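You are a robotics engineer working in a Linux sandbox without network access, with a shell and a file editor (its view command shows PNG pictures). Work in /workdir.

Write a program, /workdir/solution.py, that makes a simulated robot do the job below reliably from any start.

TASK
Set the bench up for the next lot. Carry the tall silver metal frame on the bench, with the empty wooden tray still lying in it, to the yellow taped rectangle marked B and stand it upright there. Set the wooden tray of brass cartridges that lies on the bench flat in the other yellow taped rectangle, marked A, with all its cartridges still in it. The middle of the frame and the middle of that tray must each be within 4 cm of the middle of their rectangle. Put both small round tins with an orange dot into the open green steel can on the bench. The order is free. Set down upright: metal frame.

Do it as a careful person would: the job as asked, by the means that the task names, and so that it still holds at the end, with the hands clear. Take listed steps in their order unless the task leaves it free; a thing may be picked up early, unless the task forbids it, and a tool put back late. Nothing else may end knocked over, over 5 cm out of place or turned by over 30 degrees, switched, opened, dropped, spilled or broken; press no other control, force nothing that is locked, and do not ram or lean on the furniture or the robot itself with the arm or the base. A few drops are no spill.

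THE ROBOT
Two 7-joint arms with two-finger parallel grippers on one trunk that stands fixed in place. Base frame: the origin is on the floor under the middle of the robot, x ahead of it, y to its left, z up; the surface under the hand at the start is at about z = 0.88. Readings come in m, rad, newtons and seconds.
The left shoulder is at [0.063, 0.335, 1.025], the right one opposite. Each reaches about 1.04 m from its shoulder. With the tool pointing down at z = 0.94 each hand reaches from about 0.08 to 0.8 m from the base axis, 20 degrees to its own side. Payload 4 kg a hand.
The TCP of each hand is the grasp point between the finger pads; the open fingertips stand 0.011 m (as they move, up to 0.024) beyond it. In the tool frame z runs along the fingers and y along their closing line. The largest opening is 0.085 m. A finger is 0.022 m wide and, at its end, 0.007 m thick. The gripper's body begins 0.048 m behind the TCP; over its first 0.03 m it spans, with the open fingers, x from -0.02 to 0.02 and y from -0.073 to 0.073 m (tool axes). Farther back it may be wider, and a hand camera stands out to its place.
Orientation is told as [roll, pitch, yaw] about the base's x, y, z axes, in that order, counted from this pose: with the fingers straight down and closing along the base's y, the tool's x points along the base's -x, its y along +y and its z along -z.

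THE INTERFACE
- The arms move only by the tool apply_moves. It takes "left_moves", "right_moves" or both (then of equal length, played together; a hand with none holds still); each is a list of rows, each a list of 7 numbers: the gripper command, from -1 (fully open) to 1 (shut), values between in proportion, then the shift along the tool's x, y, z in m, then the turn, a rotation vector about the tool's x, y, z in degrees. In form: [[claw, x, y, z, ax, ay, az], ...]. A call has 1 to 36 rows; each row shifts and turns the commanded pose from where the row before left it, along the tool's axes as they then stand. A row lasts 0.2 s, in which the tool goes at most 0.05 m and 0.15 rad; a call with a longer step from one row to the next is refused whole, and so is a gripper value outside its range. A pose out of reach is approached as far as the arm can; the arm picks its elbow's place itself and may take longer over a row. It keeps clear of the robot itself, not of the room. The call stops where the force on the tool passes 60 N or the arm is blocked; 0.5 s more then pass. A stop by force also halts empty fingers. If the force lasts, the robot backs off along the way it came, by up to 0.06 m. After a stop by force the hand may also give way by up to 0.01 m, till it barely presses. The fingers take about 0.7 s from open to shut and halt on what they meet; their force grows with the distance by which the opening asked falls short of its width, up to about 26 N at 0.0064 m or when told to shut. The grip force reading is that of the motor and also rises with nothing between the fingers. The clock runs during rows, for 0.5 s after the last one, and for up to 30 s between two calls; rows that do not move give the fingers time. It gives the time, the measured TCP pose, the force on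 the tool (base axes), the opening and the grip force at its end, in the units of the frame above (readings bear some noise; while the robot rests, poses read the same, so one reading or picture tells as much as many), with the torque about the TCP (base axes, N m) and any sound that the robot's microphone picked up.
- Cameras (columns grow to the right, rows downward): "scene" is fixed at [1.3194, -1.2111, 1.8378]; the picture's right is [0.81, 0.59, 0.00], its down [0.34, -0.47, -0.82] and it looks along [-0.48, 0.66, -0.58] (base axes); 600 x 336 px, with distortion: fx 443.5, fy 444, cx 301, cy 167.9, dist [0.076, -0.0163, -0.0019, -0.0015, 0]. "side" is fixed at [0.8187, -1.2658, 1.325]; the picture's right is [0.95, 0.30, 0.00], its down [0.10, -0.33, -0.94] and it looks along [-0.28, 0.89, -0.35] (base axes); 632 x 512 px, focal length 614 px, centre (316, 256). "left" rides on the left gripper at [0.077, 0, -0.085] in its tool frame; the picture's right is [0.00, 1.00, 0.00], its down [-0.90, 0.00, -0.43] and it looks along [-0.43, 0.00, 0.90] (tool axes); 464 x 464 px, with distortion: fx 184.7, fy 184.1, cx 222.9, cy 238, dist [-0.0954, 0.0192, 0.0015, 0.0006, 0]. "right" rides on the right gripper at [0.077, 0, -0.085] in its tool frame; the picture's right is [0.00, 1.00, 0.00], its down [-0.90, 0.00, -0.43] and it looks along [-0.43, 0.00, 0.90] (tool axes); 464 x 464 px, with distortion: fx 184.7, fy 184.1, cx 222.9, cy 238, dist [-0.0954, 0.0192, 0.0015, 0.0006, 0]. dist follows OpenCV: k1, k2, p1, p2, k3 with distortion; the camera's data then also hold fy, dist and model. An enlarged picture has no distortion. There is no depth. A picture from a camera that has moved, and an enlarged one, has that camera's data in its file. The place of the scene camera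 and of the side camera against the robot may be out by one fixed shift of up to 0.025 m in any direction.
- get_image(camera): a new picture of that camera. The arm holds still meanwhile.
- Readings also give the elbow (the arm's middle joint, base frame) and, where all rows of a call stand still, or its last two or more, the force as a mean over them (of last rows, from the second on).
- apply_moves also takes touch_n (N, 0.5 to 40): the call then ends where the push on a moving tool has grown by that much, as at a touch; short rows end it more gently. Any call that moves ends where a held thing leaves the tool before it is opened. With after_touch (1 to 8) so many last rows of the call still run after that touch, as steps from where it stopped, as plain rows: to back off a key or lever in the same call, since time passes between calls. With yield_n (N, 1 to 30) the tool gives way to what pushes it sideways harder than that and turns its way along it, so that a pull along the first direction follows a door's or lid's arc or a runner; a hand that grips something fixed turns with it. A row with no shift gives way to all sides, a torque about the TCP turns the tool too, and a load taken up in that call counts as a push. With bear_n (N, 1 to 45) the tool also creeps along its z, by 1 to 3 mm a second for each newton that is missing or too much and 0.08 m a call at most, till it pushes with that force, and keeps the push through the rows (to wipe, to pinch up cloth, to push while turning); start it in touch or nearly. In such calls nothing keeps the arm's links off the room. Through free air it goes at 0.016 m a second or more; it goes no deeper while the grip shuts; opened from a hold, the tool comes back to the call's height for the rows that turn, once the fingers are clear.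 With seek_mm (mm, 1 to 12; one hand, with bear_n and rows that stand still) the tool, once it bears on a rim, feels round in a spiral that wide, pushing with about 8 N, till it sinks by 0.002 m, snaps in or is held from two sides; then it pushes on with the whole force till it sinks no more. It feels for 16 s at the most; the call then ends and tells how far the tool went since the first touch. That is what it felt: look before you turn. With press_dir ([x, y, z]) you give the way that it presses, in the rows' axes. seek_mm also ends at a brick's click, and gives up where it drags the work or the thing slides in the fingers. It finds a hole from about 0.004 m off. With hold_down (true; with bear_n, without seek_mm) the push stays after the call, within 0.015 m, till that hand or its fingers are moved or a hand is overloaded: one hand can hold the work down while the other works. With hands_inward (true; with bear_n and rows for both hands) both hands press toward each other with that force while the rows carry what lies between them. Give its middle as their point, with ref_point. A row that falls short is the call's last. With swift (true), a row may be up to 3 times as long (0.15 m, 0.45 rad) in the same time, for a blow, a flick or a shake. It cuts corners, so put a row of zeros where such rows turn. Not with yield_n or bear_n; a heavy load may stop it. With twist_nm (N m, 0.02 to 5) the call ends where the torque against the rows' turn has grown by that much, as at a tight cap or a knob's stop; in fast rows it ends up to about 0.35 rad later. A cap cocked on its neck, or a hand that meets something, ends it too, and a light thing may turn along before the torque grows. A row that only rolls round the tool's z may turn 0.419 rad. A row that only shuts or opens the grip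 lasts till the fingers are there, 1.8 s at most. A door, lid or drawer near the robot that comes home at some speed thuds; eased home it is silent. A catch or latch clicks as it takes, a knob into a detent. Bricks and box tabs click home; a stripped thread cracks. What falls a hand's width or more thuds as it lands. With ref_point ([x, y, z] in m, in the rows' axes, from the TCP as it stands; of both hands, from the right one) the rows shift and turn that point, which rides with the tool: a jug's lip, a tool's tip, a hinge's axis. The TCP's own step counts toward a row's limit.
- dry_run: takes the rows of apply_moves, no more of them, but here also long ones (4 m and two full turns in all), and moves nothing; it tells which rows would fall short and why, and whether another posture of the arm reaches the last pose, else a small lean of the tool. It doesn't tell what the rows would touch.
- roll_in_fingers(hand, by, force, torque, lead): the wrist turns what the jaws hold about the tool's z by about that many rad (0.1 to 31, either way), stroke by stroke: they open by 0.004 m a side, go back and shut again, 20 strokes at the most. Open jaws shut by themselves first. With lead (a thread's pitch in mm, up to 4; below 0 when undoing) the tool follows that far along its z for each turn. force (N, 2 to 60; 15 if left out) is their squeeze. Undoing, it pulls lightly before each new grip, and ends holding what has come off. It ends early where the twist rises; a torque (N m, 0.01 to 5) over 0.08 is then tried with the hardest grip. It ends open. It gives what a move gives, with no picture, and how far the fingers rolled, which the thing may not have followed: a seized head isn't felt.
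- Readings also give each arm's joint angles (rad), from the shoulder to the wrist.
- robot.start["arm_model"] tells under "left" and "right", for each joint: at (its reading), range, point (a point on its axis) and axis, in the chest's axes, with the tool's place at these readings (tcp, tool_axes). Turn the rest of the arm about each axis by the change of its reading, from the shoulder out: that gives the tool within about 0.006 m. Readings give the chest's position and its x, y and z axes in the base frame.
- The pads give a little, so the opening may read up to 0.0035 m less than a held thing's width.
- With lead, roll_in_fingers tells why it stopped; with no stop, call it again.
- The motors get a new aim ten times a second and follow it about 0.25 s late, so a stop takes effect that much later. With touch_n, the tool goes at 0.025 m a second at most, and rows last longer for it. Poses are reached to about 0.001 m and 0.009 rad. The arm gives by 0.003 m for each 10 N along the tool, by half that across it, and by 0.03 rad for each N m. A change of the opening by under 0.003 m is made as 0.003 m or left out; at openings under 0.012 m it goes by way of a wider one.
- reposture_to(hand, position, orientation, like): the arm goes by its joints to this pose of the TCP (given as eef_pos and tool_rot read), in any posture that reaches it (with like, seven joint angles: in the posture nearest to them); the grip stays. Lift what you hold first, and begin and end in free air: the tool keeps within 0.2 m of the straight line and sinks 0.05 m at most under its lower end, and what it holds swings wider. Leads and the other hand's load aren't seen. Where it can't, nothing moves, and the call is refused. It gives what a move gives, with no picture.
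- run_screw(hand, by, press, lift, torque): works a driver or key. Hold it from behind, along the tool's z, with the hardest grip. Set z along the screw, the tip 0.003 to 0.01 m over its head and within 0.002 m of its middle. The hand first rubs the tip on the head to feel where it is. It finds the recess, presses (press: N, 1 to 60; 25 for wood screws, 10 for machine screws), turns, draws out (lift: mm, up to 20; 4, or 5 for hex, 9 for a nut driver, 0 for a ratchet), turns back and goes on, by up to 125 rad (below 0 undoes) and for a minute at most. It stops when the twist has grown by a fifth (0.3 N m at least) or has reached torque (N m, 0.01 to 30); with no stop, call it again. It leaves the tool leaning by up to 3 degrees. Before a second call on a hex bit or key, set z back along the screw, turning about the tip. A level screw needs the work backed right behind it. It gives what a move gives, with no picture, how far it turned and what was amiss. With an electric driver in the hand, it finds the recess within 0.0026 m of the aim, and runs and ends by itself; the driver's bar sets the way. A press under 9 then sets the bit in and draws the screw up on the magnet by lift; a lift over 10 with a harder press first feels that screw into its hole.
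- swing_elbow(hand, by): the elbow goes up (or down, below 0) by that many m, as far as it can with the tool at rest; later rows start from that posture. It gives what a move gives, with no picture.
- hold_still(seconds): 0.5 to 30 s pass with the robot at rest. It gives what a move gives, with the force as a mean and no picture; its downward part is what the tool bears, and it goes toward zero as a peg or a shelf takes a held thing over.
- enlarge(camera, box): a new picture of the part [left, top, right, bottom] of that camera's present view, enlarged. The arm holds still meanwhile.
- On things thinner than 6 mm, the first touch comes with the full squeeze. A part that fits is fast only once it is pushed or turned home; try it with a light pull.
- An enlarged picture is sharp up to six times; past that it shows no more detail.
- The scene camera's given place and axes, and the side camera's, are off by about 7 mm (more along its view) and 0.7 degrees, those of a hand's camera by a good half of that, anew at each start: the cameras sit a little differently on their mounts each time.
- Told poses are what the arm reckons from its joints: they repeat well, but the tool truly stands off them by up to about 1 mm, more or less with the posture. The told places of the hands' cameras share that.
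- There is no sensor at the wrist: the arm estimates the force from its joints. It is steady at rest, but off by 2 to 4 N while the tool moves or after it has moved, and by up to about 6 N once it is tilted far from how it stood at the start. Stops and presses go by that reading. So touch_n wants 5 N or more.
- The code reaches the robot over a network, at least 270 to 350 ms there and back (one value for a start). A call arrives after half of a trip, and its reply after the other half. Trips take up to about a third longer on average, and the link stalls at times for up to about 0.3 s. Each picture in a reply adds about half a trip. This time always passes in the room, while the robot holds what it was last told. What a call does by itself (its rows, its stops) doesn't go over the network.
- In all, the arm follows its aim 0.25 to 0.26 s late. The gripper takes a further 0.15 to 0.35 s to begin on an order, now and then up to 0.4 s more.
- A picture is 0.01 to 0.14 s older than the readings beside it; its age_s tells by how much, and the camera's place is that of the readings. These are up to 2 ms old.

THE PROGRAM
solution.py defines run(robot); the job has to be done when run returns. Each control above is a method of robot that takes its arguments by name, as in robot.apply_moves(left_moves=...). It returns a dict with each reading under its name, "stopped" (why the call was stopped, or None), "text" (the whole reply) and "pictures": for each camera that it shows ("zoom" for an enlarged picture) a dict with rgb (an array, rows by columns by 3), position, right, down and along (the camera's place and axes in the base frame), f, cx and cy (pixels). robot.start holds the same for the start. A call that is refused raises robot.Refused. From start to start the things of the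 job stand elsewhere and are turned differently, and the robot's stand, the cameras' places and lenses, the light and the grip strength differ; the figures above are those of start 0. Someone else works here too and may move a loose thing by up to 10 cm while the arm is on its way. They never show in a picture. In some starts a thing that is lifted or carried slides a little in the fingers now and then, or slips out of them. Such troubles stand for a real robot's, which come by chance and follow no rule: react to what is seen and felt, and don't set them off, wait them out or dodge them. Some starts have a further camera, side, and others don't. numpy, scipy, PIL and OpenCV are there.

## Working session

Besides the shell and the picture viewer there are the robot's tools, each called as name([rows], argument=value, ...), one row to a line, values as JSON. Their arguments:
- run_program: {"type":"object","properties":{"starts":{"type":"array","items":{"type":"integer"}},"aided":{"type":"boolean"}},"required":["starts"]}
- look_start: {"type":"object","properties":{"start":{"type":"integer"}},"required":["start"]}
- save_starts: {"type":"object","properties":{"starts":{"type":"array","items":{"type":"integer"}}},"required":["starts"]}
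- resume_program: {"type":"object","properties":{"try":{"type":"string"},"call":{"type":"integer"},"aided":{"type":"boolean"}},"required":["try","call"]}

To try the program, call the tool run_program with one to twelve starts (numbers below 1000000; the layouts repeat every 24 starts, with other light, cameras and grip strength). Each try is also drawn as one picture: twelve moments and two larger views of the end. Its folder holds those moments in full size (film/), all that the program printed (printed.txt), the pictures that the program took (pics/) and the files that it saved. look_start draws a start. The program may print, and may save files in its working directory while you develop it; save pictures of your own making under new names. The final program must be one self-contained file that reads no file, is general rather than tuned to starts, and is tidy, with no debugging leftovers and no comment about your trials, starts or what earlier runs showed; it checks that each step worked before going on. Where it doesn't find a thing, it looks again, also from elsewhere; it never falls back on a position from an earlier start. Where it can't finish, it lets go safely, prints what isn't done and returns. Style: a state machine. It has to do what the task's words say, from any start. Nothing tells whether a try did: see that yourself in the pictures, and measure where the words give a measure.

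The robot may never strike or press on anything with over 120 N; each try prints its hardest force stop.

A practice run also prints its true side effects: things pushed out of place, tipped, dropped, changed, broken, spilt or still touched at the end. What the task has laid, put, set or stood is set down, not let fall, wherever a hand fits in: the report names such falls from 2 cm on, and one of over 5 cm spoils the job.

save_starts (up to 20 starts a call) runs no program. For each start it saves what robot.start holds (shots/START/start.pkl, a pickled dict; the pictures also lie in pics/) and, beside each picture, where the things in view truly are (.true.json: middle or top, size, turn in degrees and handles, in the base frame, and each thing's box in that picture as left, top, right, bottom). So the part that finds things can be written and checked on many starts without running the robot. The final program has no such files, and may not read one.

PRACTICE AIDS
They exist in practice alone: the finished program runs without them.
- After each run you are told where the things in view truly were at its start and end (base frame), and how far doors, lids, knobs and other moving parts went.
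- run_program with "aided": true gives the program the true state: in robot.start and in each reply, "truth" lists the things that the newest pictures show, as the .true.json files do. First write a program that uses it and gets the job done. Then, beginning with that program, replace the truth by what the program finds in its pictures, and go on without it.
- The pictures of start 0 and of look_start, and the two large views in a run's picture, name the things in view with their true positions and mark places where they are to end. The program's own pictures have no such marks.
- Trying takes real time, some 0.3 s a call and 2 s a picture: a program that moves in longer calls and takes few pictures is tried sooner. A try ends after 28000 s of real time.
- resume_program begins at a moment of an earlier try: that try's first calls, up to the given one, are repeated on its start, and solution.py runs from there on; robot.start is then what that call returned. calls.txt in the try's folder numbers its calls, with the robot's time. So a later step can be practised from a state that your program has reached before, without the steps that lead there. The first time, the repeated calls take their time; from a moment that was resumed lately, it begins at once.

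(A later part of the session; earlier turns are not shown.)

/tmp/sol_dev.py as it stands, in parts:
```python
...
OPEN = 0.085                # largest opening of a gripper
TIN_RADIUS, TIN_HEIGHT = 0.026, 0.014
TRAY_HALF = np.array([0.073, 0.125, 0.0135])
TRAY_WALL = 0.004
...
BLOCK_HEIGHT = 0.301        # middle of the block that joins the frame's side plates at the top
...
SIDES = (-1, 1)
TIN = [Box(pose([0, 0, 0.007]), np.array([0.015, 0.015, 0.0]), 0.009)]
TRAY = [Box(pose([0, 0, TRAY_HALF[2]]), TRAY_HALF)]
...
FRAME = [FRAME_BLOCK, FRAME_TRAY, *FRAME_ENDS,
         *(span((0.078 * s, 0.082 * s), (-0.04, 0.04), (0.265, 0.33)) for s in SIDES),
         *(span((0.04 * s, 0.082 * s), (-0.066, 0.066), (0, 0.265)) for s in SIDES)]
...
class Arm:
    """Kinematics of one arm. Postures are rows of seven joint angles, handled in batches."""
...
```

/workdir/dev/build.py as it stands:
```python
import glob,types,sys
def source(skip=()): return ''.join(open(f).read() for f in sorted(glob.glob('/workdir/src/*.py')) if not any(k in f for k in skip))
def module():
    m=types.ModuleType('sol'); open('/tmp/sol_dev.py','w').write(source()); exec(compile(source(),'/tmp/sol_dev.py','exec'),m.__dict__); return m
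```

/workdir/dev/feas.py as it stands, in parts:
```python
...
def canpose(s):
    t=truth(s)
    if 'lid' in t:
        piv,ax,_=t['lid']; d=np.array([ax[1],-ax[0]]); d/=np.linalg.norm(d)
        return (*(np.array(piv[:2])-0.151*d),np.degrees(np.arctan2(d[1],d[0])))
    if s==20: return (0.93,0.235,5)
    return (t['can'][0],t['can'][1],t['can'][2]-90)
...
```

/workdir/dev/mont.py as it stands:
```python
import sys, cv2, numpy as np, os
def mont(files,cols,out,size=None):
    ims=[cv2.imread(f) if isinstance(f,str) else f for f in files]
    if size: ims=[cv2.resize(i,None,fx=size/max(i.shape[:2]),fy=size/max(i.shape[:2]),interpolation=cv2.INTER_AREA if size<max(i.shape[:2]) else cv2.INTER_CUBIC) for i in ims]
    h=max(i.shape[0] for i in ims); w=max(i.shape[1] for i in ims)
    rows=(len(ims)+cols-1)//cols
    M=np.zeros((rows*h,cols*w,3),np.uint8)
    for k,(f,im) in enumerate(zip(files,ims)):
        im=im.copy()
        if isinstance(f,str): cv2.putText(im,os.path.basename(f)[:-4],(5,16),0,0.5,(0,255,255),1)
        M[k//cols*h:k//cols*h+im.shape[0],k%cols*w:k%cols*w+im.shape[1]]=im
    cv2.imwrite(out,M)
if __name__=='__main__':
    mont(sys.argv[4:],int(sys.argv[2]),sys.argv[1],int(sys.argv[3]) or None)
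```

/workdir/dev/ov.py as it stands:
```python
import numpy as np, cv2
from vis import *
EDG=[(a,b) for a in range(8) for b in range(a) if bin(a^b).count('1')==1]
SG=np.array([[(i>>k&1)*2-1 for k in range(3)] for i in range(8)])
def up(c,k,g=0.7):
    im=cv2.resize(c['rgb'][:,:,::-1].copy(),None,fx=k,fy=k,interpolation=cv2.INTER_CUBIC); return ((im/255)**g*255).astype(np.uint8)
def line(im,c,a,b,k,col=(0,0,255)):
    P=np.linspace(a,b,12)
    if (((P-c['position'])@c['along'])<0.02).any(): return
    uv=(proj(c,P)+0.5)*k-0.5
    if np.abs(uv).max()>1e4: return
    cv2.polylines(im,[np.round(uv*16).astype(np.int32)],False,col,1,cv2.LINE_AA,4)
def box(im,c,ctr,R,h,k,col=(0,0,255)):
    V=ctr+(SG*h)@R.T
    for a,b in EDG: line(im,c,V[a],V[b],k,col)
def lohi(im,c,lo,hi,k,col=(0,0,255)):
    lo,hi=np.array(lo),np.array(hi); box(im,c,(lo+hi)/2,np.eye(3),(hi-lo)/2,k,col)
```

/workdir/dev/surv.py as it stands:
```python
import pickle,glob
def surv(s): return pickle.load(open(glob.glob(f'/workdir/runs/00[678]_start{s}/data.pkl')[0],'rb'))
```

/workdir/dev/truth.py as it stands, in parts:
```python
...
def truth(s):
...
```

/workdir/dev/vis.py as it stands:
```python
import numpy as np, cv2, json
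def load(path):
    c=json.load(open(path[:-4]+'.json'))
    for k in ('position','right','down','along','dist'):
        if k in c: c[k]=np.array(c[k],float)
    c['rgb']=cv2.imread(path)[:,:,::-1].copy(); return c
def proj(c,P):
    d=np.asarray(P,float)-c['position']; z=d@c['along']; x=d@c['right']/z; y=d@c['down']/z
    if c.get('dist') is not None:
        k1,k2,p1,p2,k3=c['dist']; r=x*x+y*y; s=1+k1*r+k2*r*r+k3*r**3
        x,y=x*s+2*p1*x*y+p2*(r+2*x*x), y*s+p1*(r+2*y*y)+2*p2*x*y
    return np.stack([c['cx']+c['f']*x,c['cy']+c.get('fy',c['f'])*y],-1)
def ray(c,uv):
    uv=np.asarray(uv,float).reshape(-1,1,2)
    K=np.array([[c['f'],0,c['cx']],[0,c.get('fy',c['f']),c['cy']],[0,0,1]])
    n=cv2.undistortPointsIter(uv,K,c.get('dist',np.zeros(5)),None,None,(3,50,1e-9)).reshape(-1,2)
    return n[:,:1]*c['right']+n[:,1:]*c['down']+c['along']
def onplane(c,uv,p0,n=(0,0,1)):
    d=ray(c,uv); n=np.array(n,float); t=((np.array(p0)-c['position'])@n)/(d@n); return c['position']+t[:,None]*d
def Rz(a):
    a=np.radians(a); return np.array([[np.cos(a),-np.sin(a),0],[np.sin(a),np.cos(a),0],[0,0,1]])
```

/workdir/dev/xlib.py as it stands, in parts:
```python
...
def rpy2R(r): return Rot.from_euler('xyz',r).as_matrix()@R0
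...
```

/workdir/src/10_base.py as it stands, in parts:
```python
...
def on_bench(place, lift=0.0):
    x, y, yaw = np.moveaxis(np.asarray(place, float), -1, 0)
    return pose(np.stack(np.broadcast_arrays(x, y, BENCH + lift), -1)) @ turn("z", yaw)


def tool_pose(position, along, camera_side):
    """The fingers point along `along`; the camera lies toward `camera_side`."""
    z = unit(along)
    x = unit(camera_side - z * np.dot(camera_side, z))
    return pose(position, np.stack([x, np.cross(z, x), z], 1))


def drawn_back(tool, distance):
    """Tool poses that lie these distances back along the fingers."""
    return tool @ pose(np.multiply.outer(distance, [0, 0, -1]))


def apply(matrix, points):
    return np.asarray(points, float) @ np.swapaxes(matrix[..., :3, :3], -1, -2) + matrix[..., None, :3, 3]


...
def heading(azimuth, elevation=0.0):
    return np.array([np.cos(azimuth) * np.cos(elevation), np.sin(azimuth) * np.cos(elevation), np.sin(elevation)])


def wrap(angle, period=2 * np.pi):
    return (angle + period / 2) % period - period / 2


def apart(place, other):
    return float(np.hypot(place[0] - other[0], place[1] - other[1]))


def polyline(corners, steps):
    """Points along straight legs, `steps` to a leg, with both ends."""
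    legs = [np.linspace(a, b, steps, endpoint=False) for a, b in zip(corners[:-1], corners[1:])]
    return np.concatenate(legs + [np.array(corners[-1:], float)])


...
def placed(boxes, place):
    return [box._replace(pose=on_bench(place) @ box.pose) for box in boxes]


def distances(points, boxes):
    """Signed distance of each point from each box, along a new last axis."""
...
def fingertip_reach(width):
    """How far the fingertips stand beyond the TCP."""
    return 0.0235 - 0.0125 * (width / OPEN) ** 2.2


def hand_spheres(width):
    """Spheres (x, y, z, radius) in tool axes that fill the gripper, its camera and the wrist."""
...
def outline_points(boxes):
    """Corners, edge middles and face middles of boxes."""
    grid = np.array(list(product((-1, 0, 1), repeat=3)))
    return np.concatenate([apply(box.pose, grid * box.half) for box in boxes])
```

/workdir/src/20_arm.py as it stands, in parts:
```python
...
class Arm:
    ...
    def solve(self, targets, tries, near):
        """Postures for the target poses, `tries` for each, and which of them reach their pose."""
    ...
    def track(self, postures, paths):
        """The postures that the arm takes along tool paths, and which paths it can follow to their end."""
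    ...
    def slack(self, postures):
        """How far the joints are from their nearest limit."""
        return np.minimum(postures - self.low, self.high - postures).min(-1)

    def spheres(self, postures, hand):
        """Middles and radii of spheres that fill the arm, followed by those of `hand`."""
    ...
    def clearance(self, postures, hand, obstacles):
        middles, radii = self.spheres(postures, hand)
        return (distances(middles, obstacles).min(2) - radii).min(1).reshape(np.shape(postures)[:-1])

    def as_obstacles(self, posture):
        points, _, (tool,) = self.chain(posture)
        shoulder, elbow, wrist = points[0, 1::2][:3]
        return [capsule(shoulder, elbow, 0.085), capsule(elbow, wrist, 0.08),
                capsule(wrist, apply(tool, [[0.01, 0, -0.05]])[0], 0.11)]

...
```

```bash
cd /workdir/src; cat > 25_handling.py <<'E'


# ------------------------------------------------------------------------------------------ planning

# A way to move a thing: take it by `grip` (the tool's pose in the thing's axes) and lead it via a place to a goal.
Option = namedtuple("Option", "grip via goal cost")
Plan = namedtuple("Plan", "cost hand option posture")
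Style = namedtuple("Style", "name model opening standoff lift")

TIN_PICK = Style("tin", TIN, 0.072, 0.11, 0.0)
FRAME_TURN = Style("frame from above", FRAME, OPEN, 0.08, 0.025)
FRAME_CARRY = Style("frame from the side", FRAME, OPEN, 0.11, 0.028)
TRAY_SLIDE = Style("tray", TRAY, 0.026, 0.1, 0.0)


def course(start, option, steps=10):
    """The places that a thing passes through, turning the shorter way on each leg."""
    corners = np.array([start, option.via, option.goal], float)
    corners[:, 2] = np.unwrap(corners[:, 2])
    return polyline(corners, steps)


def plan_handling(hand, style, start, options, obstacles, loose=()):
    """The options that this hand can carry out, as plans, the best first.

    `obstacles` must be kept clear of; the thing may pass over what is `loose`, but had better not.
    """
    arm, fingers = hand.arm, hand_spheres(style.opening)
    body = fingers[fingers[:, 2] < -0.04]
    things = np.array([on_bench(course(start, option), style.lift) for option in options])
    still = np.ones((1, 4, 1, 1))
    things = np.concatenate([on_bench(start) * still.repeat(len(options), 0), things,
                             on_bench([option.goal for option in options])[:, None] * still], 1)
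    backoff = np.concatenate([np.linspace(1, 0, 4), np.zeros(things.shape[1] - 8), np.linspace(0, 1, 4)])
    paths = drawn_back(things @ np.array([option.grip for option in options])[:, None], style.standoff * backoff)
    costs = np.array([option.cost for option in options], float)

    if style is not TIN_PICK:
        outline = apply(things[:, 4:-4], outline_points(style.model))
        solid = [box for box in obstacles if box.half.max() < 0.85]
        room = distances(outline, solid).min((1, 2, 3))
        costs += np.where(room > 0.012, 0.02 / np.maximum(room, 0.012), np.inf)
        if len(loose):
            touches = distances(outline - [0, 0, style.lift], loose).min((2, 3)) < 0.012
            costs += np.where(touches[:, 2:].any(1), 2 if style.lift else np.inf, 0)
            costs[touches[:, -1]] = np.inf

    tries, chosen = 10, np.flatnonzero(np.isfinite(costs))
    if not len(chosen):
        return []
    postures, reached = arm.solve(paths[chosen, 0], tries, hand.posture)
    postures, chosen = postures[reached], np.repeat(chosen, tries)[reached]
    if not len(chosen):
        return []
    ways, follows = arm.track(postures, paths[chosen])
    ways, chosen = ways[follows], chosen[follows]
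    costs = costs[chosen] + 0.15 / (arm.slack(ways).min(1) + 0.1) + 0.08 * np.abs(ways[:, 0] - hand.posture).sum(1)

    plans = []
    for k in np.argsort(costs):
        if len(plans) >= 30:
            break
        room = arm.clearance(ways[k], fingers, [*obstacles, *loose]).min()
        middles, radii = arm.spheres(ways[k], body)
        own_room = (distances(apply(np.linalg.inv(things[chosen[k]]), middles), style.model).min(2) - radii).min()
        if room > 0.004 and own_room > 0.004:
            plans.append(Plan(costs[k] + 0.03 / min(room, 0.05), hand, options[chosen[k]], ways[k, 0]))
    return sorted(plans, key=lambda plan: plan.cost)


def tin_options(tin):
    """Jaws round the tin, their tips just over the bench: upright, or leaning where there is no room."""
    options = []
    for spin, lean in product(np.radians(np.arange(0, 360, 15)), np.radians([0, 18])):
        tips = tool_pose([0, 0, 0.003 + 0.011 * np.sin(lean)], heading(spin, lean - np.pi / 2), heading(spin))
        options.append(Option(drawn_back(tips, fingertip_reach(2 * TIN_RADIUS)), tin, tin, 5 * lean))
    return options


def frame_carry_options(spot):
    """A level hand over and under the block: it reaches far, and leaves the frame square with the rectangle."""
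    options = []
    for side, camera, skew, (back, aside) in product(SIDES, SIDES, (0, -0.2, 0.2), ((0.2, 0.02), (0.27, 0.1), (0.1, 0.07))):
        grip = drawn_back(tool_pose([0, 0, BLOCK_HEIGHT], [0, side, 0], np.array([camera, 0, 0])), 0.004)
        goal = np.array([spot[0], spot[1], spot[2] + skew - side * np.pi / 2])
        options.append(Option(grip, goal - [back, aside, 0], goal, 6 * abs(skew)))
    return options


def frame_turn_options(start, spot):
    """A hand from above, to stand the frame where a level hand can take it."""
    options = []
    stands = [start[:2], *product((spot[0] - 0.3, spot[0] - 0.24), spot[1] - np.array([0.04, 0.15, 0.26]))]
    for stand, yaw, camera, lean in product(stands, np.radians([40, 65, 90, 115, 140]), SIDES, (0.15, 0.5)):
        pads = tool_pose([0, 0, BLOCK_HEIGHT + 0.002], [camera * np.sin(lean), 0, -np.cos(lean)], np.array([camera, 0, 0]))
        goal = np.array([*stand, start[2] + wrap(yaw - start[2], np.pi)])
        effort = 3 * apart(start, goal) + 0.3 * abs(goal[2] - start[2]) + 0.5 * abs(yaw - np.pi / 2)
        options.append(Option(drawn_back(pads, 0.004), (start + goal) / 2, goal, effort))
    return options


def tray_options(start, spot):
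    """A pinch on the middle of the wall at the tray's -x, where the gap between two bullets admits a finger."""
    options = []
    for side, camera, lean, skew, detour in product(SIDES, SIDES, np.radians([-30, -15, 0, 15, 30]), (0, 0.2),
                                                    ((0, 0), (0.06, -0.12), (-0.1, 0))):
        tips = tool_pose([TRAY_WALL / 2 - TRAY_HALF[0], 0, 0.0085 + 0.011 * abs(np.sin(lean))],
                         [0, np.sin(lean), -np.cos(lean)], np.array([0, camera, 0]))
        goal = np.array([spot[0], spot[1], spot[2] + skew + side * np.pi / 2])
        swing = wrap(goal[2] - start[2])
        via = [*((start[:2] + goal[:2]) / 2 + detour), start[2] + swing / 2]
        effort = abs(lean) + 0.7 * abs(swing) + 6 * skew + 3 * np.hypot(*detour)
        options.append(Option(drawn_back(tips, fingertip_reach(0)), np.array(via), goal, effort))
    return options
E
sed -i '1,4d' 30_plan.py; sed -i '1i\\n' 30_plan.py; head -5 30_plan.py
cat > ../dev/t_plan.py <<'E'
import sys,time,types; sys.path.insert(0,'/workdir/dev')
from build import module; from truth import *; from feas import canpose
m=module()
def pl(p): return np.array([p[0],p[1],np.radians(p[2]) if len(p)>2 else 0])
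SURV=np.array([-0.052,-0.264,-0.256,0.907,0.07,1.839,-0.177])
def show(tag,P,t0):
    if not P: print('  ',tag,'NONE','%.0fs'%(time.time()-t0)); return
    p=P[0]; print('  ',tag,p.hand.name,'cost %.2f'%p.cost,'n',len(P),'z',p.option.grip[:3,2].round(2),'goal',p.option.goal.round(2),'q',p.posture.round(1),'%.0fs'%(time.time()-t0),flush=True)
for s in map(int,sys.argv[1].split(',')):
    t=truth(s); H={h:types.SimpleNamespace(name=h,arm=m.Arm(surv(s)['start'],h),posture=SURV.copy()) for h in ('left','right')}
    can=pl(canpose(s)); fr=pl(t['frame']); tr=pl(t['tray']); B=np.array([*t['B'][:2],0]); A=np.array([*t['A'][:2],0]); tins=[pl(x) for x in t['tins']]
    fixed=m.placed([m.BENCH_TOP]+m.FITTINGS,B)+m.TRUNK+m.placed(m.CAN,can)
    def other(h):
        o=H['left' if h=='right' else 'right']; return o.arm.as_obstacles(SURV+[(-1 if o.name=='left' else 1)*1.0,0,0,0,0,0,0])
    print(s)
    for k,tin in enumerate(tins):
        t0=time.time(); show('tin',m.plan_handling(H['left'],m.TIN_PICK,tin,m.tin_options(tin),fixed+other('left')+m.placed(m.FRAME,fr),m.placed(m.TIN,tins[1-k])),t0)
    def both(style,start,opts): return sorted([p for h in H for p in m.plan_handling(H[h],style,start,opts,fixed+other(h),m.placed(m.TRAY,tr))],key=lambda p:p.cost)
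    t0=time.time(); P=both(m.FRAME_CARRY,fr,m.frame_carry_options(B)); show('carry',P,t0)
    if not P or P[0].cost>5:
        t0=time.time(); P=both(m.FRAME_TURN,fr,m.frame_turn_options(fr,B)); show('turn',P,t0); seen=[]
        for p in P:
            if tuple(p.option.goal) in seen: continue
            seen.append(tuple(p.option.goal)); Q=both(m.FRAME_CARRY,p.option.goal,m.frame_carry_options(B))
            if Q and Q[0].cost<4.5: show('turn*',[p],t0); show('carry*',Q,t0); break
    t0=time.time(); show('tray',m.plan_handling(H['right'],m.TRAY_SLIDE,tr,m.tray_options(tr,A),fixed+other('right')+m.placed(m.FRAME,B+[0,0,np.pi/2])),t0)
E
cd ..; export OMP_NUM_THREADS=1 OPENBLAS_NUM_THREADS=1; (python3 dev/t_plan.py 0,1,2,3,4,5 > v/f1.txt 2>&1 & python3 dev/t_plan.py 6,7,8,9,10,11 > v/f2.txt 2>&1; wait); cat v/f1.txt v/f2.txt
```

```text
class CanEntry:
    """The way of a hand down into the can, with the most room to the walls and the lid."""

0
   tin left cost 1.87 n 30 z [ 0.  0. -1.] goal [0.42 0.38 0.  ] q [-0.1  0.2  0.1  1.8 -0.   1.2 -0.1] 0s
   tin left cost 2.08 n 30 z [ 0.  0. -1.] goal [0.33 0.29 0.  ] q [-0.  -0.  -0.1  2.  -0.   1.2 -0.1] 0s
   carry NONE 0s
   turn right cost 1.88 n 60 z [ 0.48  0.   -0.88] goal [ 0.38 -0.26  1.57] q [ 1.8 -0.6  1.1  1.3  0.2  1.8  0.9] 1s
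   turn* right cost 2.38 n 1 z [ 0.48  0.   -0.88] goal [ 0.51 -0.13  1.57] q [ 1.8 -0.6  1.1  1.3  0.2  1.8  1. ] 2s
   carry* left cost 2.65 n 30 z [ 0. -1.  0.] goal [0.75 0.02 1.57] q [ 1.2  0.6 -0.5  1.7  1.8  1.8  2.5] 2s
   tray right cost 2.82 n 30 z [ 0.   -0.26 -0.97] goal [ 0.75 -0.25  1.57] q [-1.4  1.  -1.3  1.   0.7  1.5  1. ] 0s
1
   tin left cost 1.78 n 30 z [ 0.  0. -1.] goal [0.48 0.31 0.  ] q [-0.1  0.3 -0.2  1.6  0.1  1.2 -0.4] 0s
   tin left cost 1.79 n 30 z [ 0.  0. -1.] goal [0.56 0.5  0.  ] q [-0.3  0.5  0.   1.2 -0.   1.4 -0.2] 0s
   carry left cost 2.23 n 39 z [ 0. -1.  0.] goal [0.8  0.07 1.57] q [-0.4  0.2 -0.2  2.3  1.4 -1.4  1. ] 0s
   tray right cost 3.10 n 30 z [ 0.    0.5  -0.87] goal [ 0.8  -0.2  -1.57] q [ 0.1  0.6  0.2  1.3  0.4  1.  -1.2] 0s
2
   tin left cost 2.00 n 30 z [ 0.  0. -1.] goal [0.37 0.26 0.  ] q [ 0.   0.1 -0.2  1.9  0.   1.2 -1. ] 0s
   tin left cost 2.15 n 30 z [ 0.  0. -1.] goal [0.32 0.34 0.  ] q [ 0.  -0.1  0.1  2.   0.   1.2  0.1] 0s
   carry NONE 0s
   turn right cost 1.41 n 30 z [ 0.48  0.   -0.88] goal [0.42 0.07 1.13] q [ 0.4  0.2 -0.5  1.2  0.1  1.4  0.1] 1s
   turn* right cost 1.62 n 1 z [ 0.48  0.   -0.88] goal [0.42 0.07 0.7 ] q [ 0.2  0.2 -0.7  1.2  0.1  1.4  0. ] 2s
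   carry* right cost 2.73 n 6 z [0. 1. 0.] goal [ 0.75  0.07 -1.37] q [-0.3  1.3 -1.5  0.9 -0.2  1.6 -0.1] 2s
   tray right cost 2.90 n 30 z [ 0.    0.26 -0.97] goal [ 0.75 -0.2  -1.57] q [-0.1  0.1 -0.2  1.9  0.3  1.  -1.1] 0s
3
   tin left cost 1.88 n 30 z [ 0.  0. -1.] goal [0.41 0.35 0.  ] q [-0.1  0.1 -0.   1.8  0.   1.2 -0.2] 0s
   tin left cost 1.79 n 30 z [ 0.  0. -1.] goal [0.56 0.45 0.  ] q [-0.3  0.5 -0.   1.3  0.   1.4 -0.3] 0s
   carry right cost 1.82 n 30 z [ 0. -1.  0.] goal [0.8  0.02 1.57] q [ 1.3  0.6 -0.2  1.6  1.5  1.8 -0.7] 0s
   tray right cost 3.44 n 30 z [ 0.    0.26 -0.97] goal [ 0.8  -0.25 -1.57] q [ 0.2  0.4  0.2  1.5  0.2  1.2 -1.5] 0s
4
   tin left cost 1.75 n 30 z [ 0.  0. -1.] goal [0.5  0.24 0.  ] q [-0.   0.4 -0.3  1.5  0.1  1.3 -0.3] 0s
   tin left cost 1.78 n 30 z [ 0.  0. -1.] goal [0.52 0.41 0.  ] q [-0.2  0.4 -0.1  1.4  0.   1.3 -0.4] 0s
   carry right cost 1.96 n 57 z [0. 1. 0.] goal [ 0.8   0.07 -1.57] q [ 1.3  0.5 -0.2  1.9  1.6  1.7 -0.8] 0s
   tray right cost 2.65 n 30 z [ 0.    0.5  -0.87] goal [ 0.8  -0.2  -1.57] q [-1.4  0.6 -1.2  1.7  0.4  0.7  0.3] 0s
5
   tin left cost 1.78 n 30 z [ 0.  0. -1.] goal [0.49 0.4  0.  ] q [-0.2  0.3 -0.1  1.5  0.   1.3 -0.4] 0s
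   tin left cost 1.95 n 30 z [ 0.  0. -1.] goal [0.37 0.29 0.  ] q [-0.   0.1 -0.1  1.9  0.   1.2 -0.1] 0s
   carry right cost 4.09 n 2 z [ 0. -1.  0.] goal [0.75 0.07 1.77] q [-0.1  1.4 -1.6  0.6 -0.1  1.9  2.9] 0s
   tray right cost 2.41 n 30 z [ 0.    0.26 -0.97] goal [ 0.75 -0.2  -1.57] q [-0.1  0.3  0.2  1.7 -0.   0.9 -0. ] 0s
6
   tin left cost 1.78 n 30 z [ 0.  0. -1.] goal [0.51 0.47 0.  ] q [-0.3  0.4  0.   1.5 -0.   1.3 -0.2] 0s
   tin left cost 1.82 n 30 z [ 0. -0. -1.] goal [0.5  0.27 0.  ] q [-0.2  0.4 -0.4  1.5  0.2  1.3  0.5] 0s
   carry left cost 2.08 n 48 z [ 0. -1.  0.] goal [0.8  0.12 1.57] q [-0.6  0.9 -0.8  1.3  2.3 -1.6  0.4] 0s
   tray right cost 2.68 n 30 z [ 0.    0.5  -0.87] goal [ 0.8  -0.15 -1.57] q [-0.1  0.2 -0.2  1.9  0.4  0.6 -0.7] 0s
7
   tin left cost 1.81 n 30 z [ 0.  0. -1.] goal [0.47 0.34 0.  ] q [-0.2  0.3 -0.2  1.6  0.   1.2 -0.5] 0s
   tin left cost 1.82 n 30 z [ 0.  0. -1.] goal [0.45 0.46 0.  ] q [-0.3  0.3  0.1  1.7 -0.   1.2 -0.2] 0s
   carry right cost 1.97 n 50 z [0. 1. 0.] goal [ 0.75  0.07 -1.57] q [-0.1  0.5 -0.   1.8  1.8 -1.7  0.8] 0s
   tray right cost 3.24 n 30 z [ 0.    0.26 -0.97] goal [ 0.75 -0.2  -1.57] q [ 0.2  0.2  0.2  1.7  0.2  1.1 -1.5] 0s
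8
   tin left cost 1.83 n 30 z [ 0. -0. -1.] goal [0.61 0.1  0.  ] q [ 0.3  0.7 -0.2  0.9  0.1  1.5 -0.2] 0s
   tin left cost 1.78 n 30 z [ 0. -0. -1.] goal [0.46 0.11 0.  ] q [ 0.3  0.4 -0.3  1.5  0.1  1.3 -0.1] 0s
   carry left cost 1.74 n 33 z [ 0. -1.  0.] goal [0.8  0.07 1.57] q [-0.1  0.4 -0.6  2.   1.3 -1.1  1. ] 0s
   tray right cost 2.96 n 30 z [ 0.   -0.26 -0.97] goal [ 0.8  -0.2   1.57] q [-0.3  0.2 -0.1  1.7  0.2  1.  -0.9] 0s
9
   tin left cost 1.80 n 30 z [ 0. -0. -1.] goal [0.4  0.06 0.  ] q [ 0.4  0.4 -0.4  1.6  0.2  1.3 -0.3] 0s
   tin left cost 1.95 n 30 z [ 0.  0. -1.] goal [0.38 0.36 0.  ] q [-0.1  0.1  0.   1.9 -0.   1.2 -0.2] 0s
   carry right cost 3.65 n 1 z [0. 1. 0.] goal [ 0.75  0.07 -1.37] q [-0.7  1.4 -1.7  1.  -0.2  1.9 -0.2] 0s
   tray right cost 2.86 n 30 z [ 0.   -0.26 -0.97] goal [ 0.75 -0.2   1.57] q [-0.2  0.3  0.7  1.7 -0.5  1.3  1.8] 0s
10
   tin left cost 1.78 n 30 z [ 0. -0. -1.] goal [0.49 0.13 0.  ] q [ 0.3  0.4 -0.1  1.4  0.1  1.3 -0.2] 0s
   tin left cost 1.84 n 30 z [ 0.  0. -1.] goal [0.43 0.49 0.  ] q [-0.3  0.3  0.1  1.7 -0.   1.2 -0.1] 0s
   carry NONE 0s
   turn left cost 1.69 n 30 z [ 0.48  0.   -0.88] goal [ 0.49 -0.19 -1.13] q [ 0.7  0.6 -0.3  0.5 -0.   1.6  0.4] 1s
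   turn* left cost 1.89 n 1 z [ 0.48  0.   -0.88] goal [ 0.5  -0.08 -1.57] q [ 0.6  0.6 -0.4  0.5  0.1  1.6  0.4] 2s
   carry* left cost 2.81 n 54 z [0. 1. 0.] goal [ 0.8   0.07 -1.57] q [ 1.1  0.5 -0.5  1.9  1.7  1.8 -0.8] 2s
   tray right cost 2.49 n 30 z [ 0.   -0.26 -0.97] goal [ 0.8  -0.2   1.57] q [-0.   0.3  0.5  1.7 -0.3  1.   0.4] 0s
11
   tin left cost 1.78 n 30 z [ 0.  0. -1.] goal [0.53 0.42 0.  ] q [-0.2  0.4 -0.1  1.4  0.   1.3 -0.4] 0s
   tin left cost 6.32 n 9 z [-0.  0. -1.] goal [0.48 0.18 0.  ] q [ 1.1  0.7  1.4  1.6 -0.7  1.5 -2.3] 0s
   carry right cost 2.21 n 38 z [0. 1. 0.] goal [ 0.8   0.12 -1.57] q [-0.1  0.2 -0.1  2.3  1.2 -1.3  1. ] 0s
   tray right cost 2.32 n 30 z [ 0.   -0.26 -0.97] goal [ 0.8  -0.15  1.57] q [-0.1  0.6  0.3  1.2 -0.3  1.1  0.4] 0s
```

```bash
cd /workdir; python3 - <<'E'
import sys; sys.path.insert(0,'dev')
from ov import *
from surv import surv
from mont import mont
from xlib import rpy2R
ims=[]
for s,k,h in ((1,0,'left'),(7,1,'right'),(3,0,'left'),(10,1,'right')):
    cam,c,rd=surv(s)['views'][k]; R=rpy2R(rd[h+'_tool_rot']); p=np.array(rd[h+'_eef_pos']); K=3
    im=up(c,K,0.5)
    for sg in (-1,1): box(im,c,p+R@[0,sg*(0.0426+0.00325),0.011-0.01875],R,np.array([0.011,0.00325,0.01875]),K)
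    ims.append(im[255*K:420*K,60*K:390*K])
mont(ims,2,'v/a.png')
E
ls runs/004_start1/pics/*zoom.png | tr '\n' ' '; python3 dev/mont.py v/b.png 4 400 runs/004_start1/pics/*zoom.png
```

```text
runs/004_start1/pics/004_zoom.png runs/004_start1/pics/006_zoom.png runs/004_start1/pics/009_zoom.png runs/004_start1/pics/010_zoom.png runs/004_start1/pics/012_zoom.png runs/004_start1/pics/015_zoom.png runs/004_start1/pics/018_zoom.png Traceback (most recent call last):
  File "<stdin>", line 8, in <module>
KeyError: 'left_tool_rot'
```

View /workdir/v/a.png

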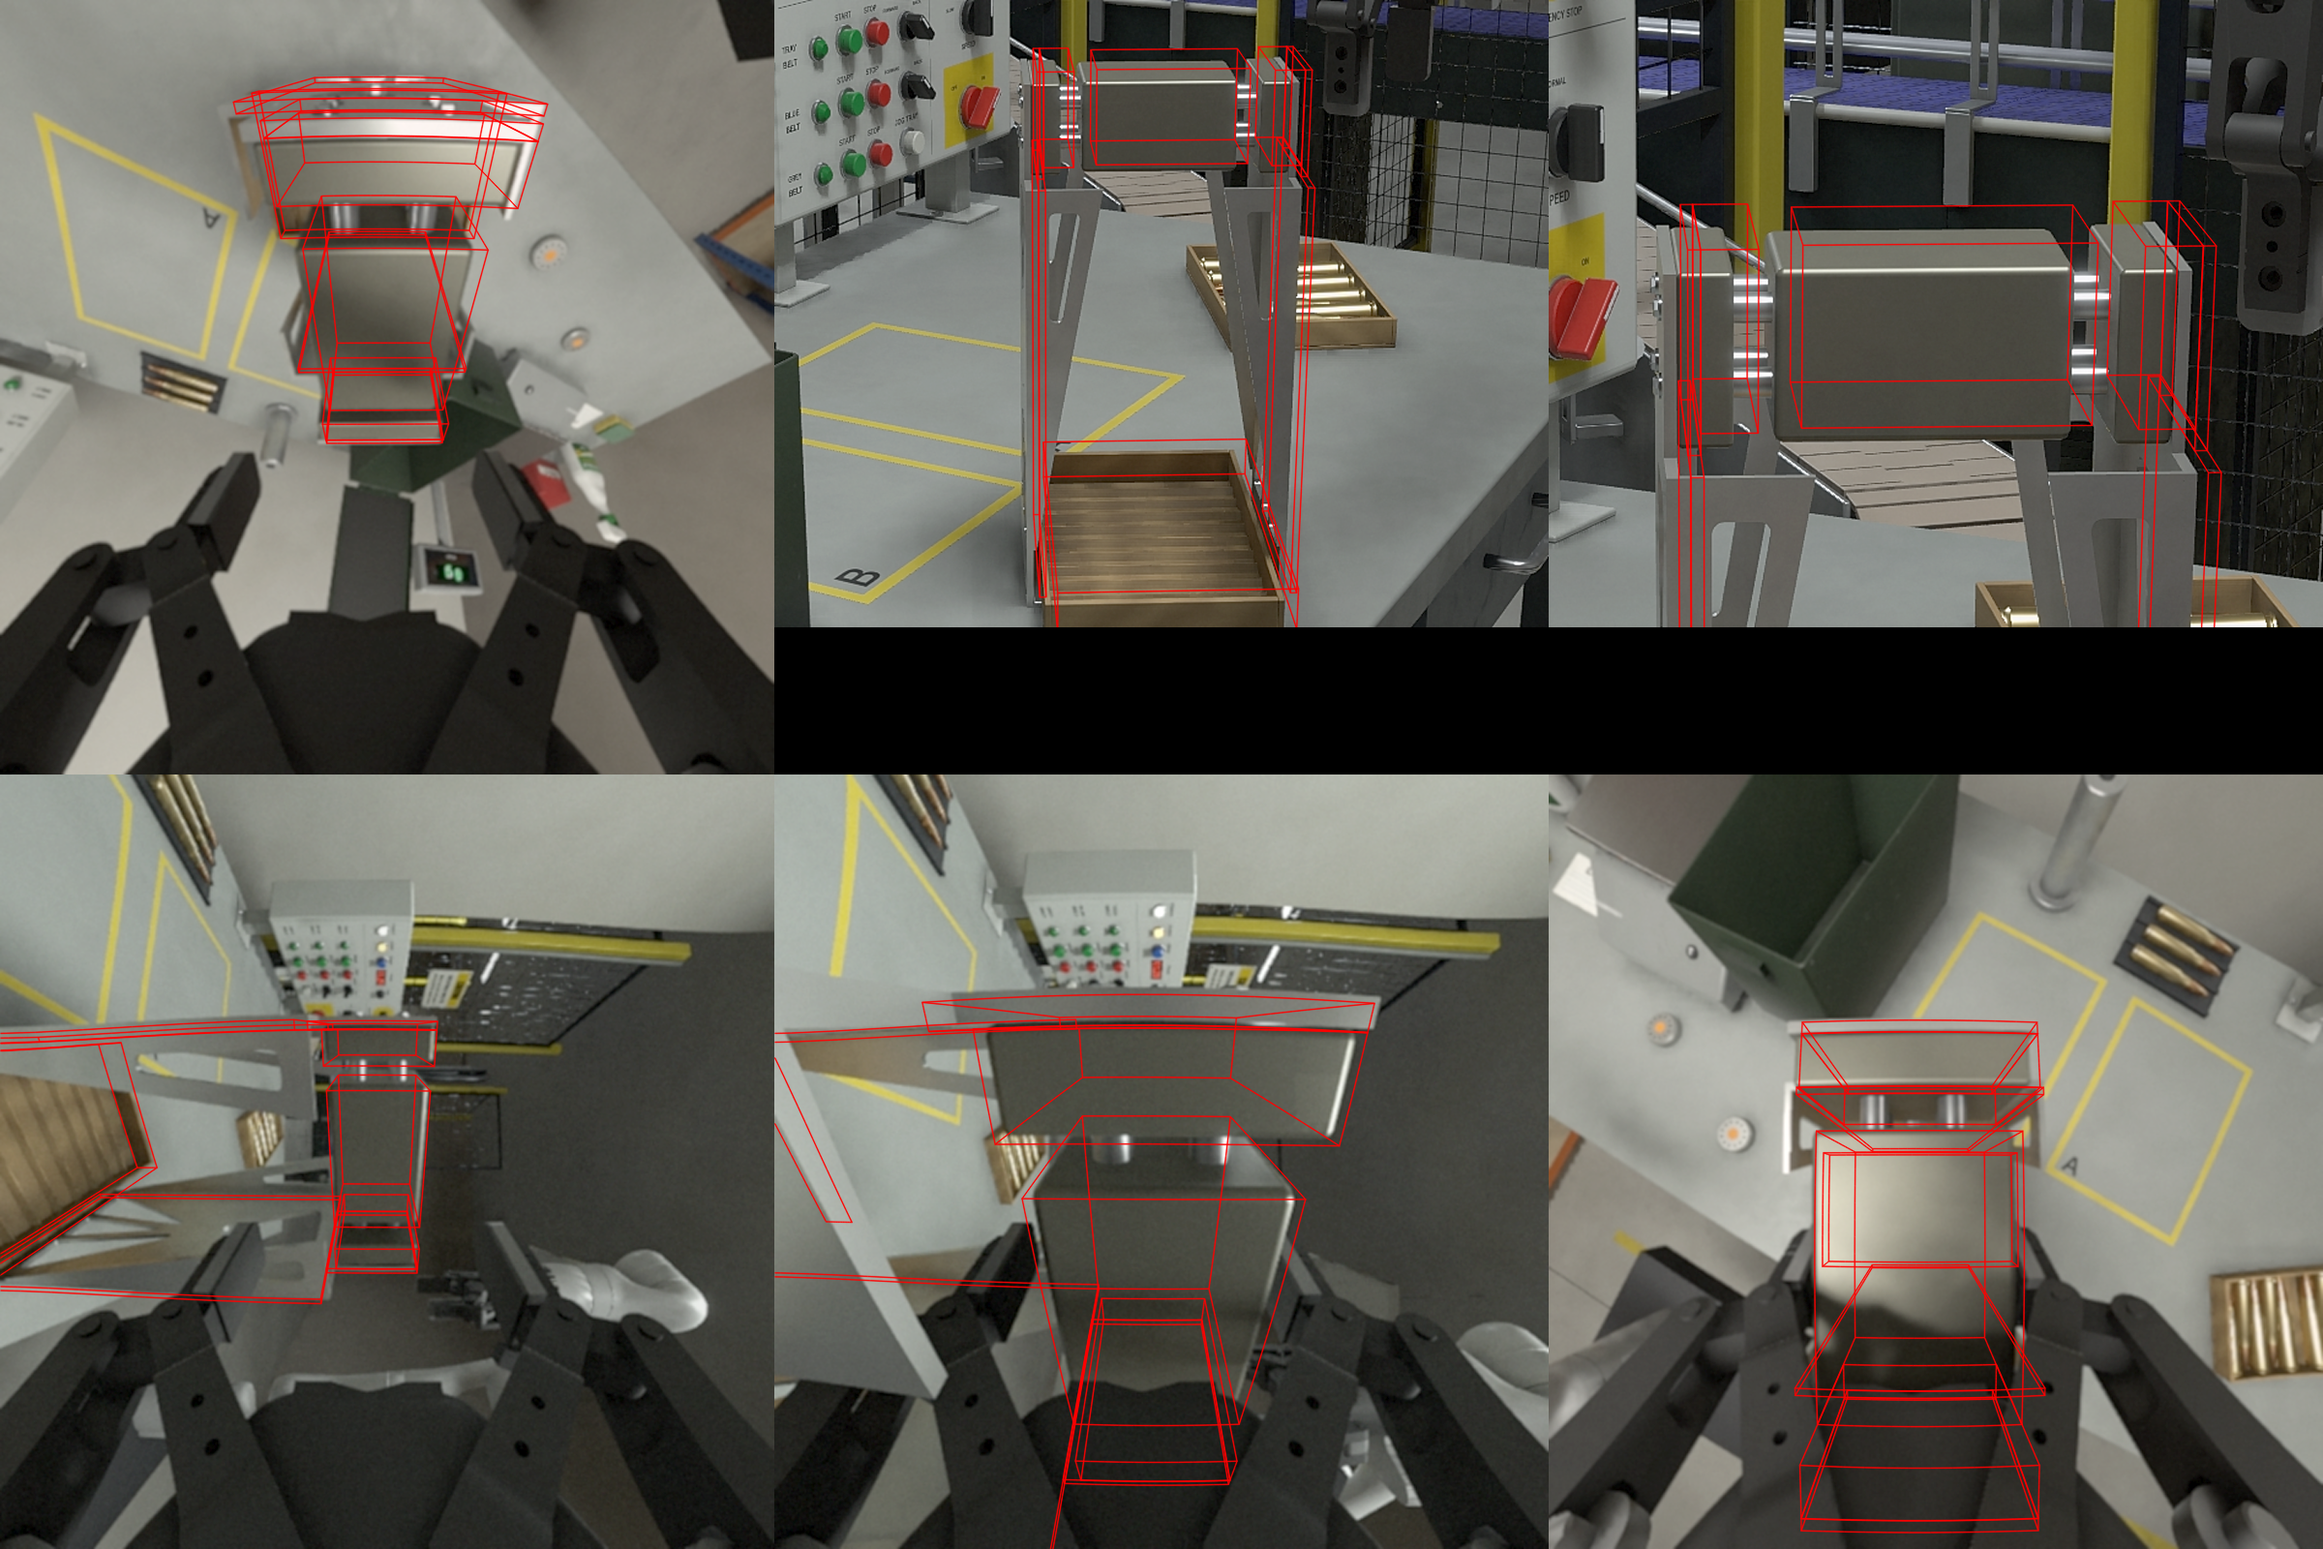

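```bash
cd /workdir; python3 - <<'E'
import sys; sys.path.insert(0,'dev')
from ov import *
from surv import surv
from mont import mont
from xlib import rpy2R
print(surv(1)['views'][0][2].keys())
st=surv(1)['start']; c=st['pictures']['left']; R=rpy2R(st['left_tool_rot']); p=np.array(st['left_eef_pos'])
C=np.stack([c['right'],c['down'],c['along']],1); M=R.T@C; t=R.T@(c['position']-p); print(M.round(4),t.round(4))
ims=[]
for s,k,h in ((1,0,'left'),(7,1,'right'),(3,0,'left'),(10,1,'right')):
    cam,c,rd=surv(s)['views'][k]; R=np.stack([c['right'],c['down'],c['along']],1)@M.T; p=c['position']-R@t; K=2.4
    im=up(c,K,0.5)
    for sg in (-1,1): box(im,c,p+R@[0,sg*(0.0426+0.00325),0.011-0.01875],R,np.array([0.011,0.00325,0.01875]),K)
    ims.append(im[int(255*K):int(420*K),int(60*K):int(390*K)])
mont(ims,2,'v/c.png')
E
```

```text
dict_keys(['stopped', 'text', 'taken'])
[[ 8.000e-04 -9.026e-01 -4.304e-01]
 [ 1.000e+00  0.000e+00  1.900e-03]
 [-1.700e-03 -4.304e-01  9.026e-01]] [ 0.0771  0.0007 -0.0843]
```

View /workdir/v/c.png

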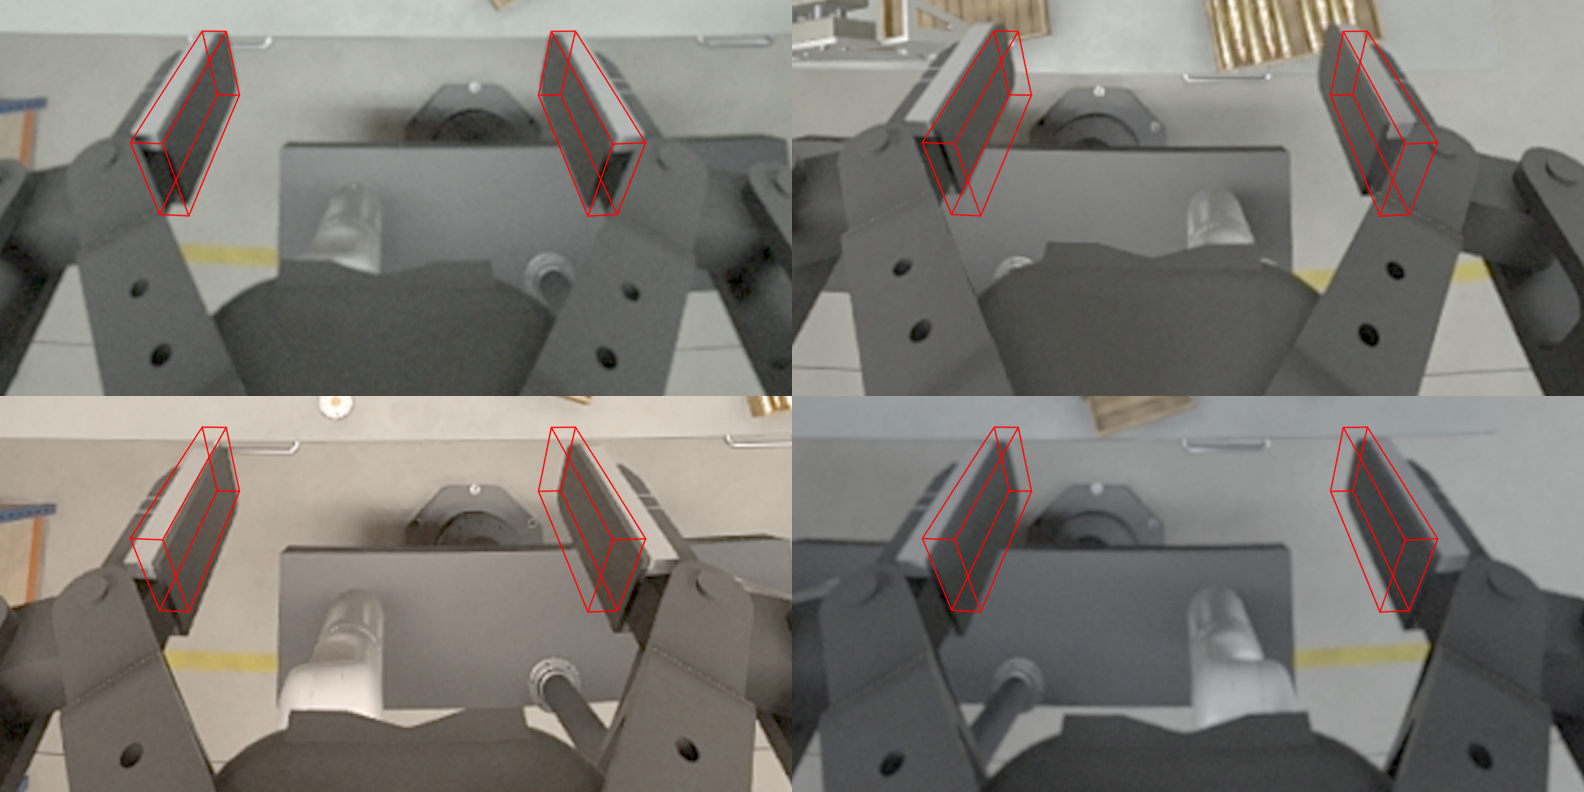

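```bash
cd /workdir; python3 - <<'E'
import sys,pickle; sys.path.insert(0,'dev')
import numpy as np
from xlib import rpy2R
from scipy.spatial.transform import Rotation as Rot
from surv import surv
print(surv(1)['views'][0][2])
for s in range(0,6):
  st=pickle.load(open(f'shots/{s}/start.pkl','rb'))
  for h in ('left','right'):
    c=st['pictures'][h]; R=rpy2R(st[h+'_tool_rot']); p=np.array(st[h+'_eef_pos'])
    C=np.stack([c['right'],c['down'],c['along']],1); M=R.T@C; t=R.T@(c['position']-p); print(s,h,M[:,2].round(4),M[:,0].round(4),t.round(4),c['f'],c['fy'],c['cx'],c['cy'],c['dist'])
E
```

```text
{'stopped': None, 'text': 'taken', 'taken': ''}
0 left [-4.306e-01  1.000e-04  9.025e-01] [-1.e-04  1.e+00 -3.e-04] [ 0.0774 -0.0006 -0.0842] 184.7 184.1 222.9 238.0 [-0.0954  0.0192  0.0015  0.0006  0.    ]
0 right [-4.306e-01  7.000e-04  9.025e-01] [ 2.e-04  1.e+00 -7.e-04] [ 0.0768  0.0004 -0.0852] 184.7 184.1 222.9 238.0 [-0.0954  0.0192  0.0015  0.0006  0.    ]
1 left [-0.4304  0.0019  0.9026] [ 8.0e-04  1.0e+00 -1.7e-03] [ 0.0771  0.0007 -0.0843] 184.7 184.1 222.9 238.0 [-0.0954  0.0192  0.0015  0.0006  0.    ]
1 right [-0.4306  0.0017  0.9025] [ 0.0018  1.     -0.0011] [ 0.0763 -0.0001 -0.085 ] 184.7 184.1 222.9 238.0 [-0.0954  0.0192  0.0015  0.0006  0.    ]
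2 left [-4.296e-01  5.000e-04  9.030e-01] [ 1.e-04  1.e+00 -4.e-04] [ 0.0766 -0.0005 -0.0842] 184.7 184.1 222.9 238.0 [-0.0954  0.0192  0.0015  0.0006  0.    ]
2 right [-0.4293 -0.0017  0.9031] [-0.0012  1.      0.0012] [ 0.0775  0.0004 -0.085 ] 184.7 184.1 222.9 238.0 [-0.0954  0.0192  0.0015  0.0006  0.    ]
3 left [-4.310e-01  2.000e-04  9.023e-01] [-1.3e-03  1.0e+00 -8.0e-04] [ 0.0767 -0.0006 -0.0842] 184.7 184.1 222.9 238.0 [-0.0954  0.0192  0.0015  0.0006  0.    ]
3 right [-4.312e-01  3.000e-04  9.023e-01] [-8.e-04  1.e+00 -8.e-04] [ 0.0773  0.0001 -0.085 ] 184.7 184.1 222.9 238.0 [-0.0954  0.0192  0.0015  0.0006  0.    ]
4 left [-4.311e-01 -4.000e-04  9.024e-01] [3.e-04 1.e+00 6.e-04] [ 0.077   0.0007 -0.0846] 184.7 184.1 222.9 238.0 [-0.0954  0.0192  0.0015  0.0006  0.    ]
4 right [-4.310e-01  1.000e-04  9.023e-01] [1.2e-03 1.0e+00 6.0e-04] [ 0.0763 -0.0004 -0.0852] 184.7 184.1 222.9 238.0 [-0.0954  0.0192  0.0015  0.0006  0.    ]
5 left [-4.300e-01  9.000e-04  9.028e-01] [ 1.e-04  1.e+00 -9.e-04] [ 0.0775  0.0002 -0.0845] 184.7 184.1 222.9 238.0 [-0.0954  0.0192  0.0015  0.0006  0.    ]
5 right [-0.4312  0.002   0.9023] [ 0.0012  1.     -0.0016] [ 0.0768  0.0001 -0.0852] 184.7 184.1 222.9 238.0 [-0.0954  0.0192  0.0015  0.0006  0.    ]
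```

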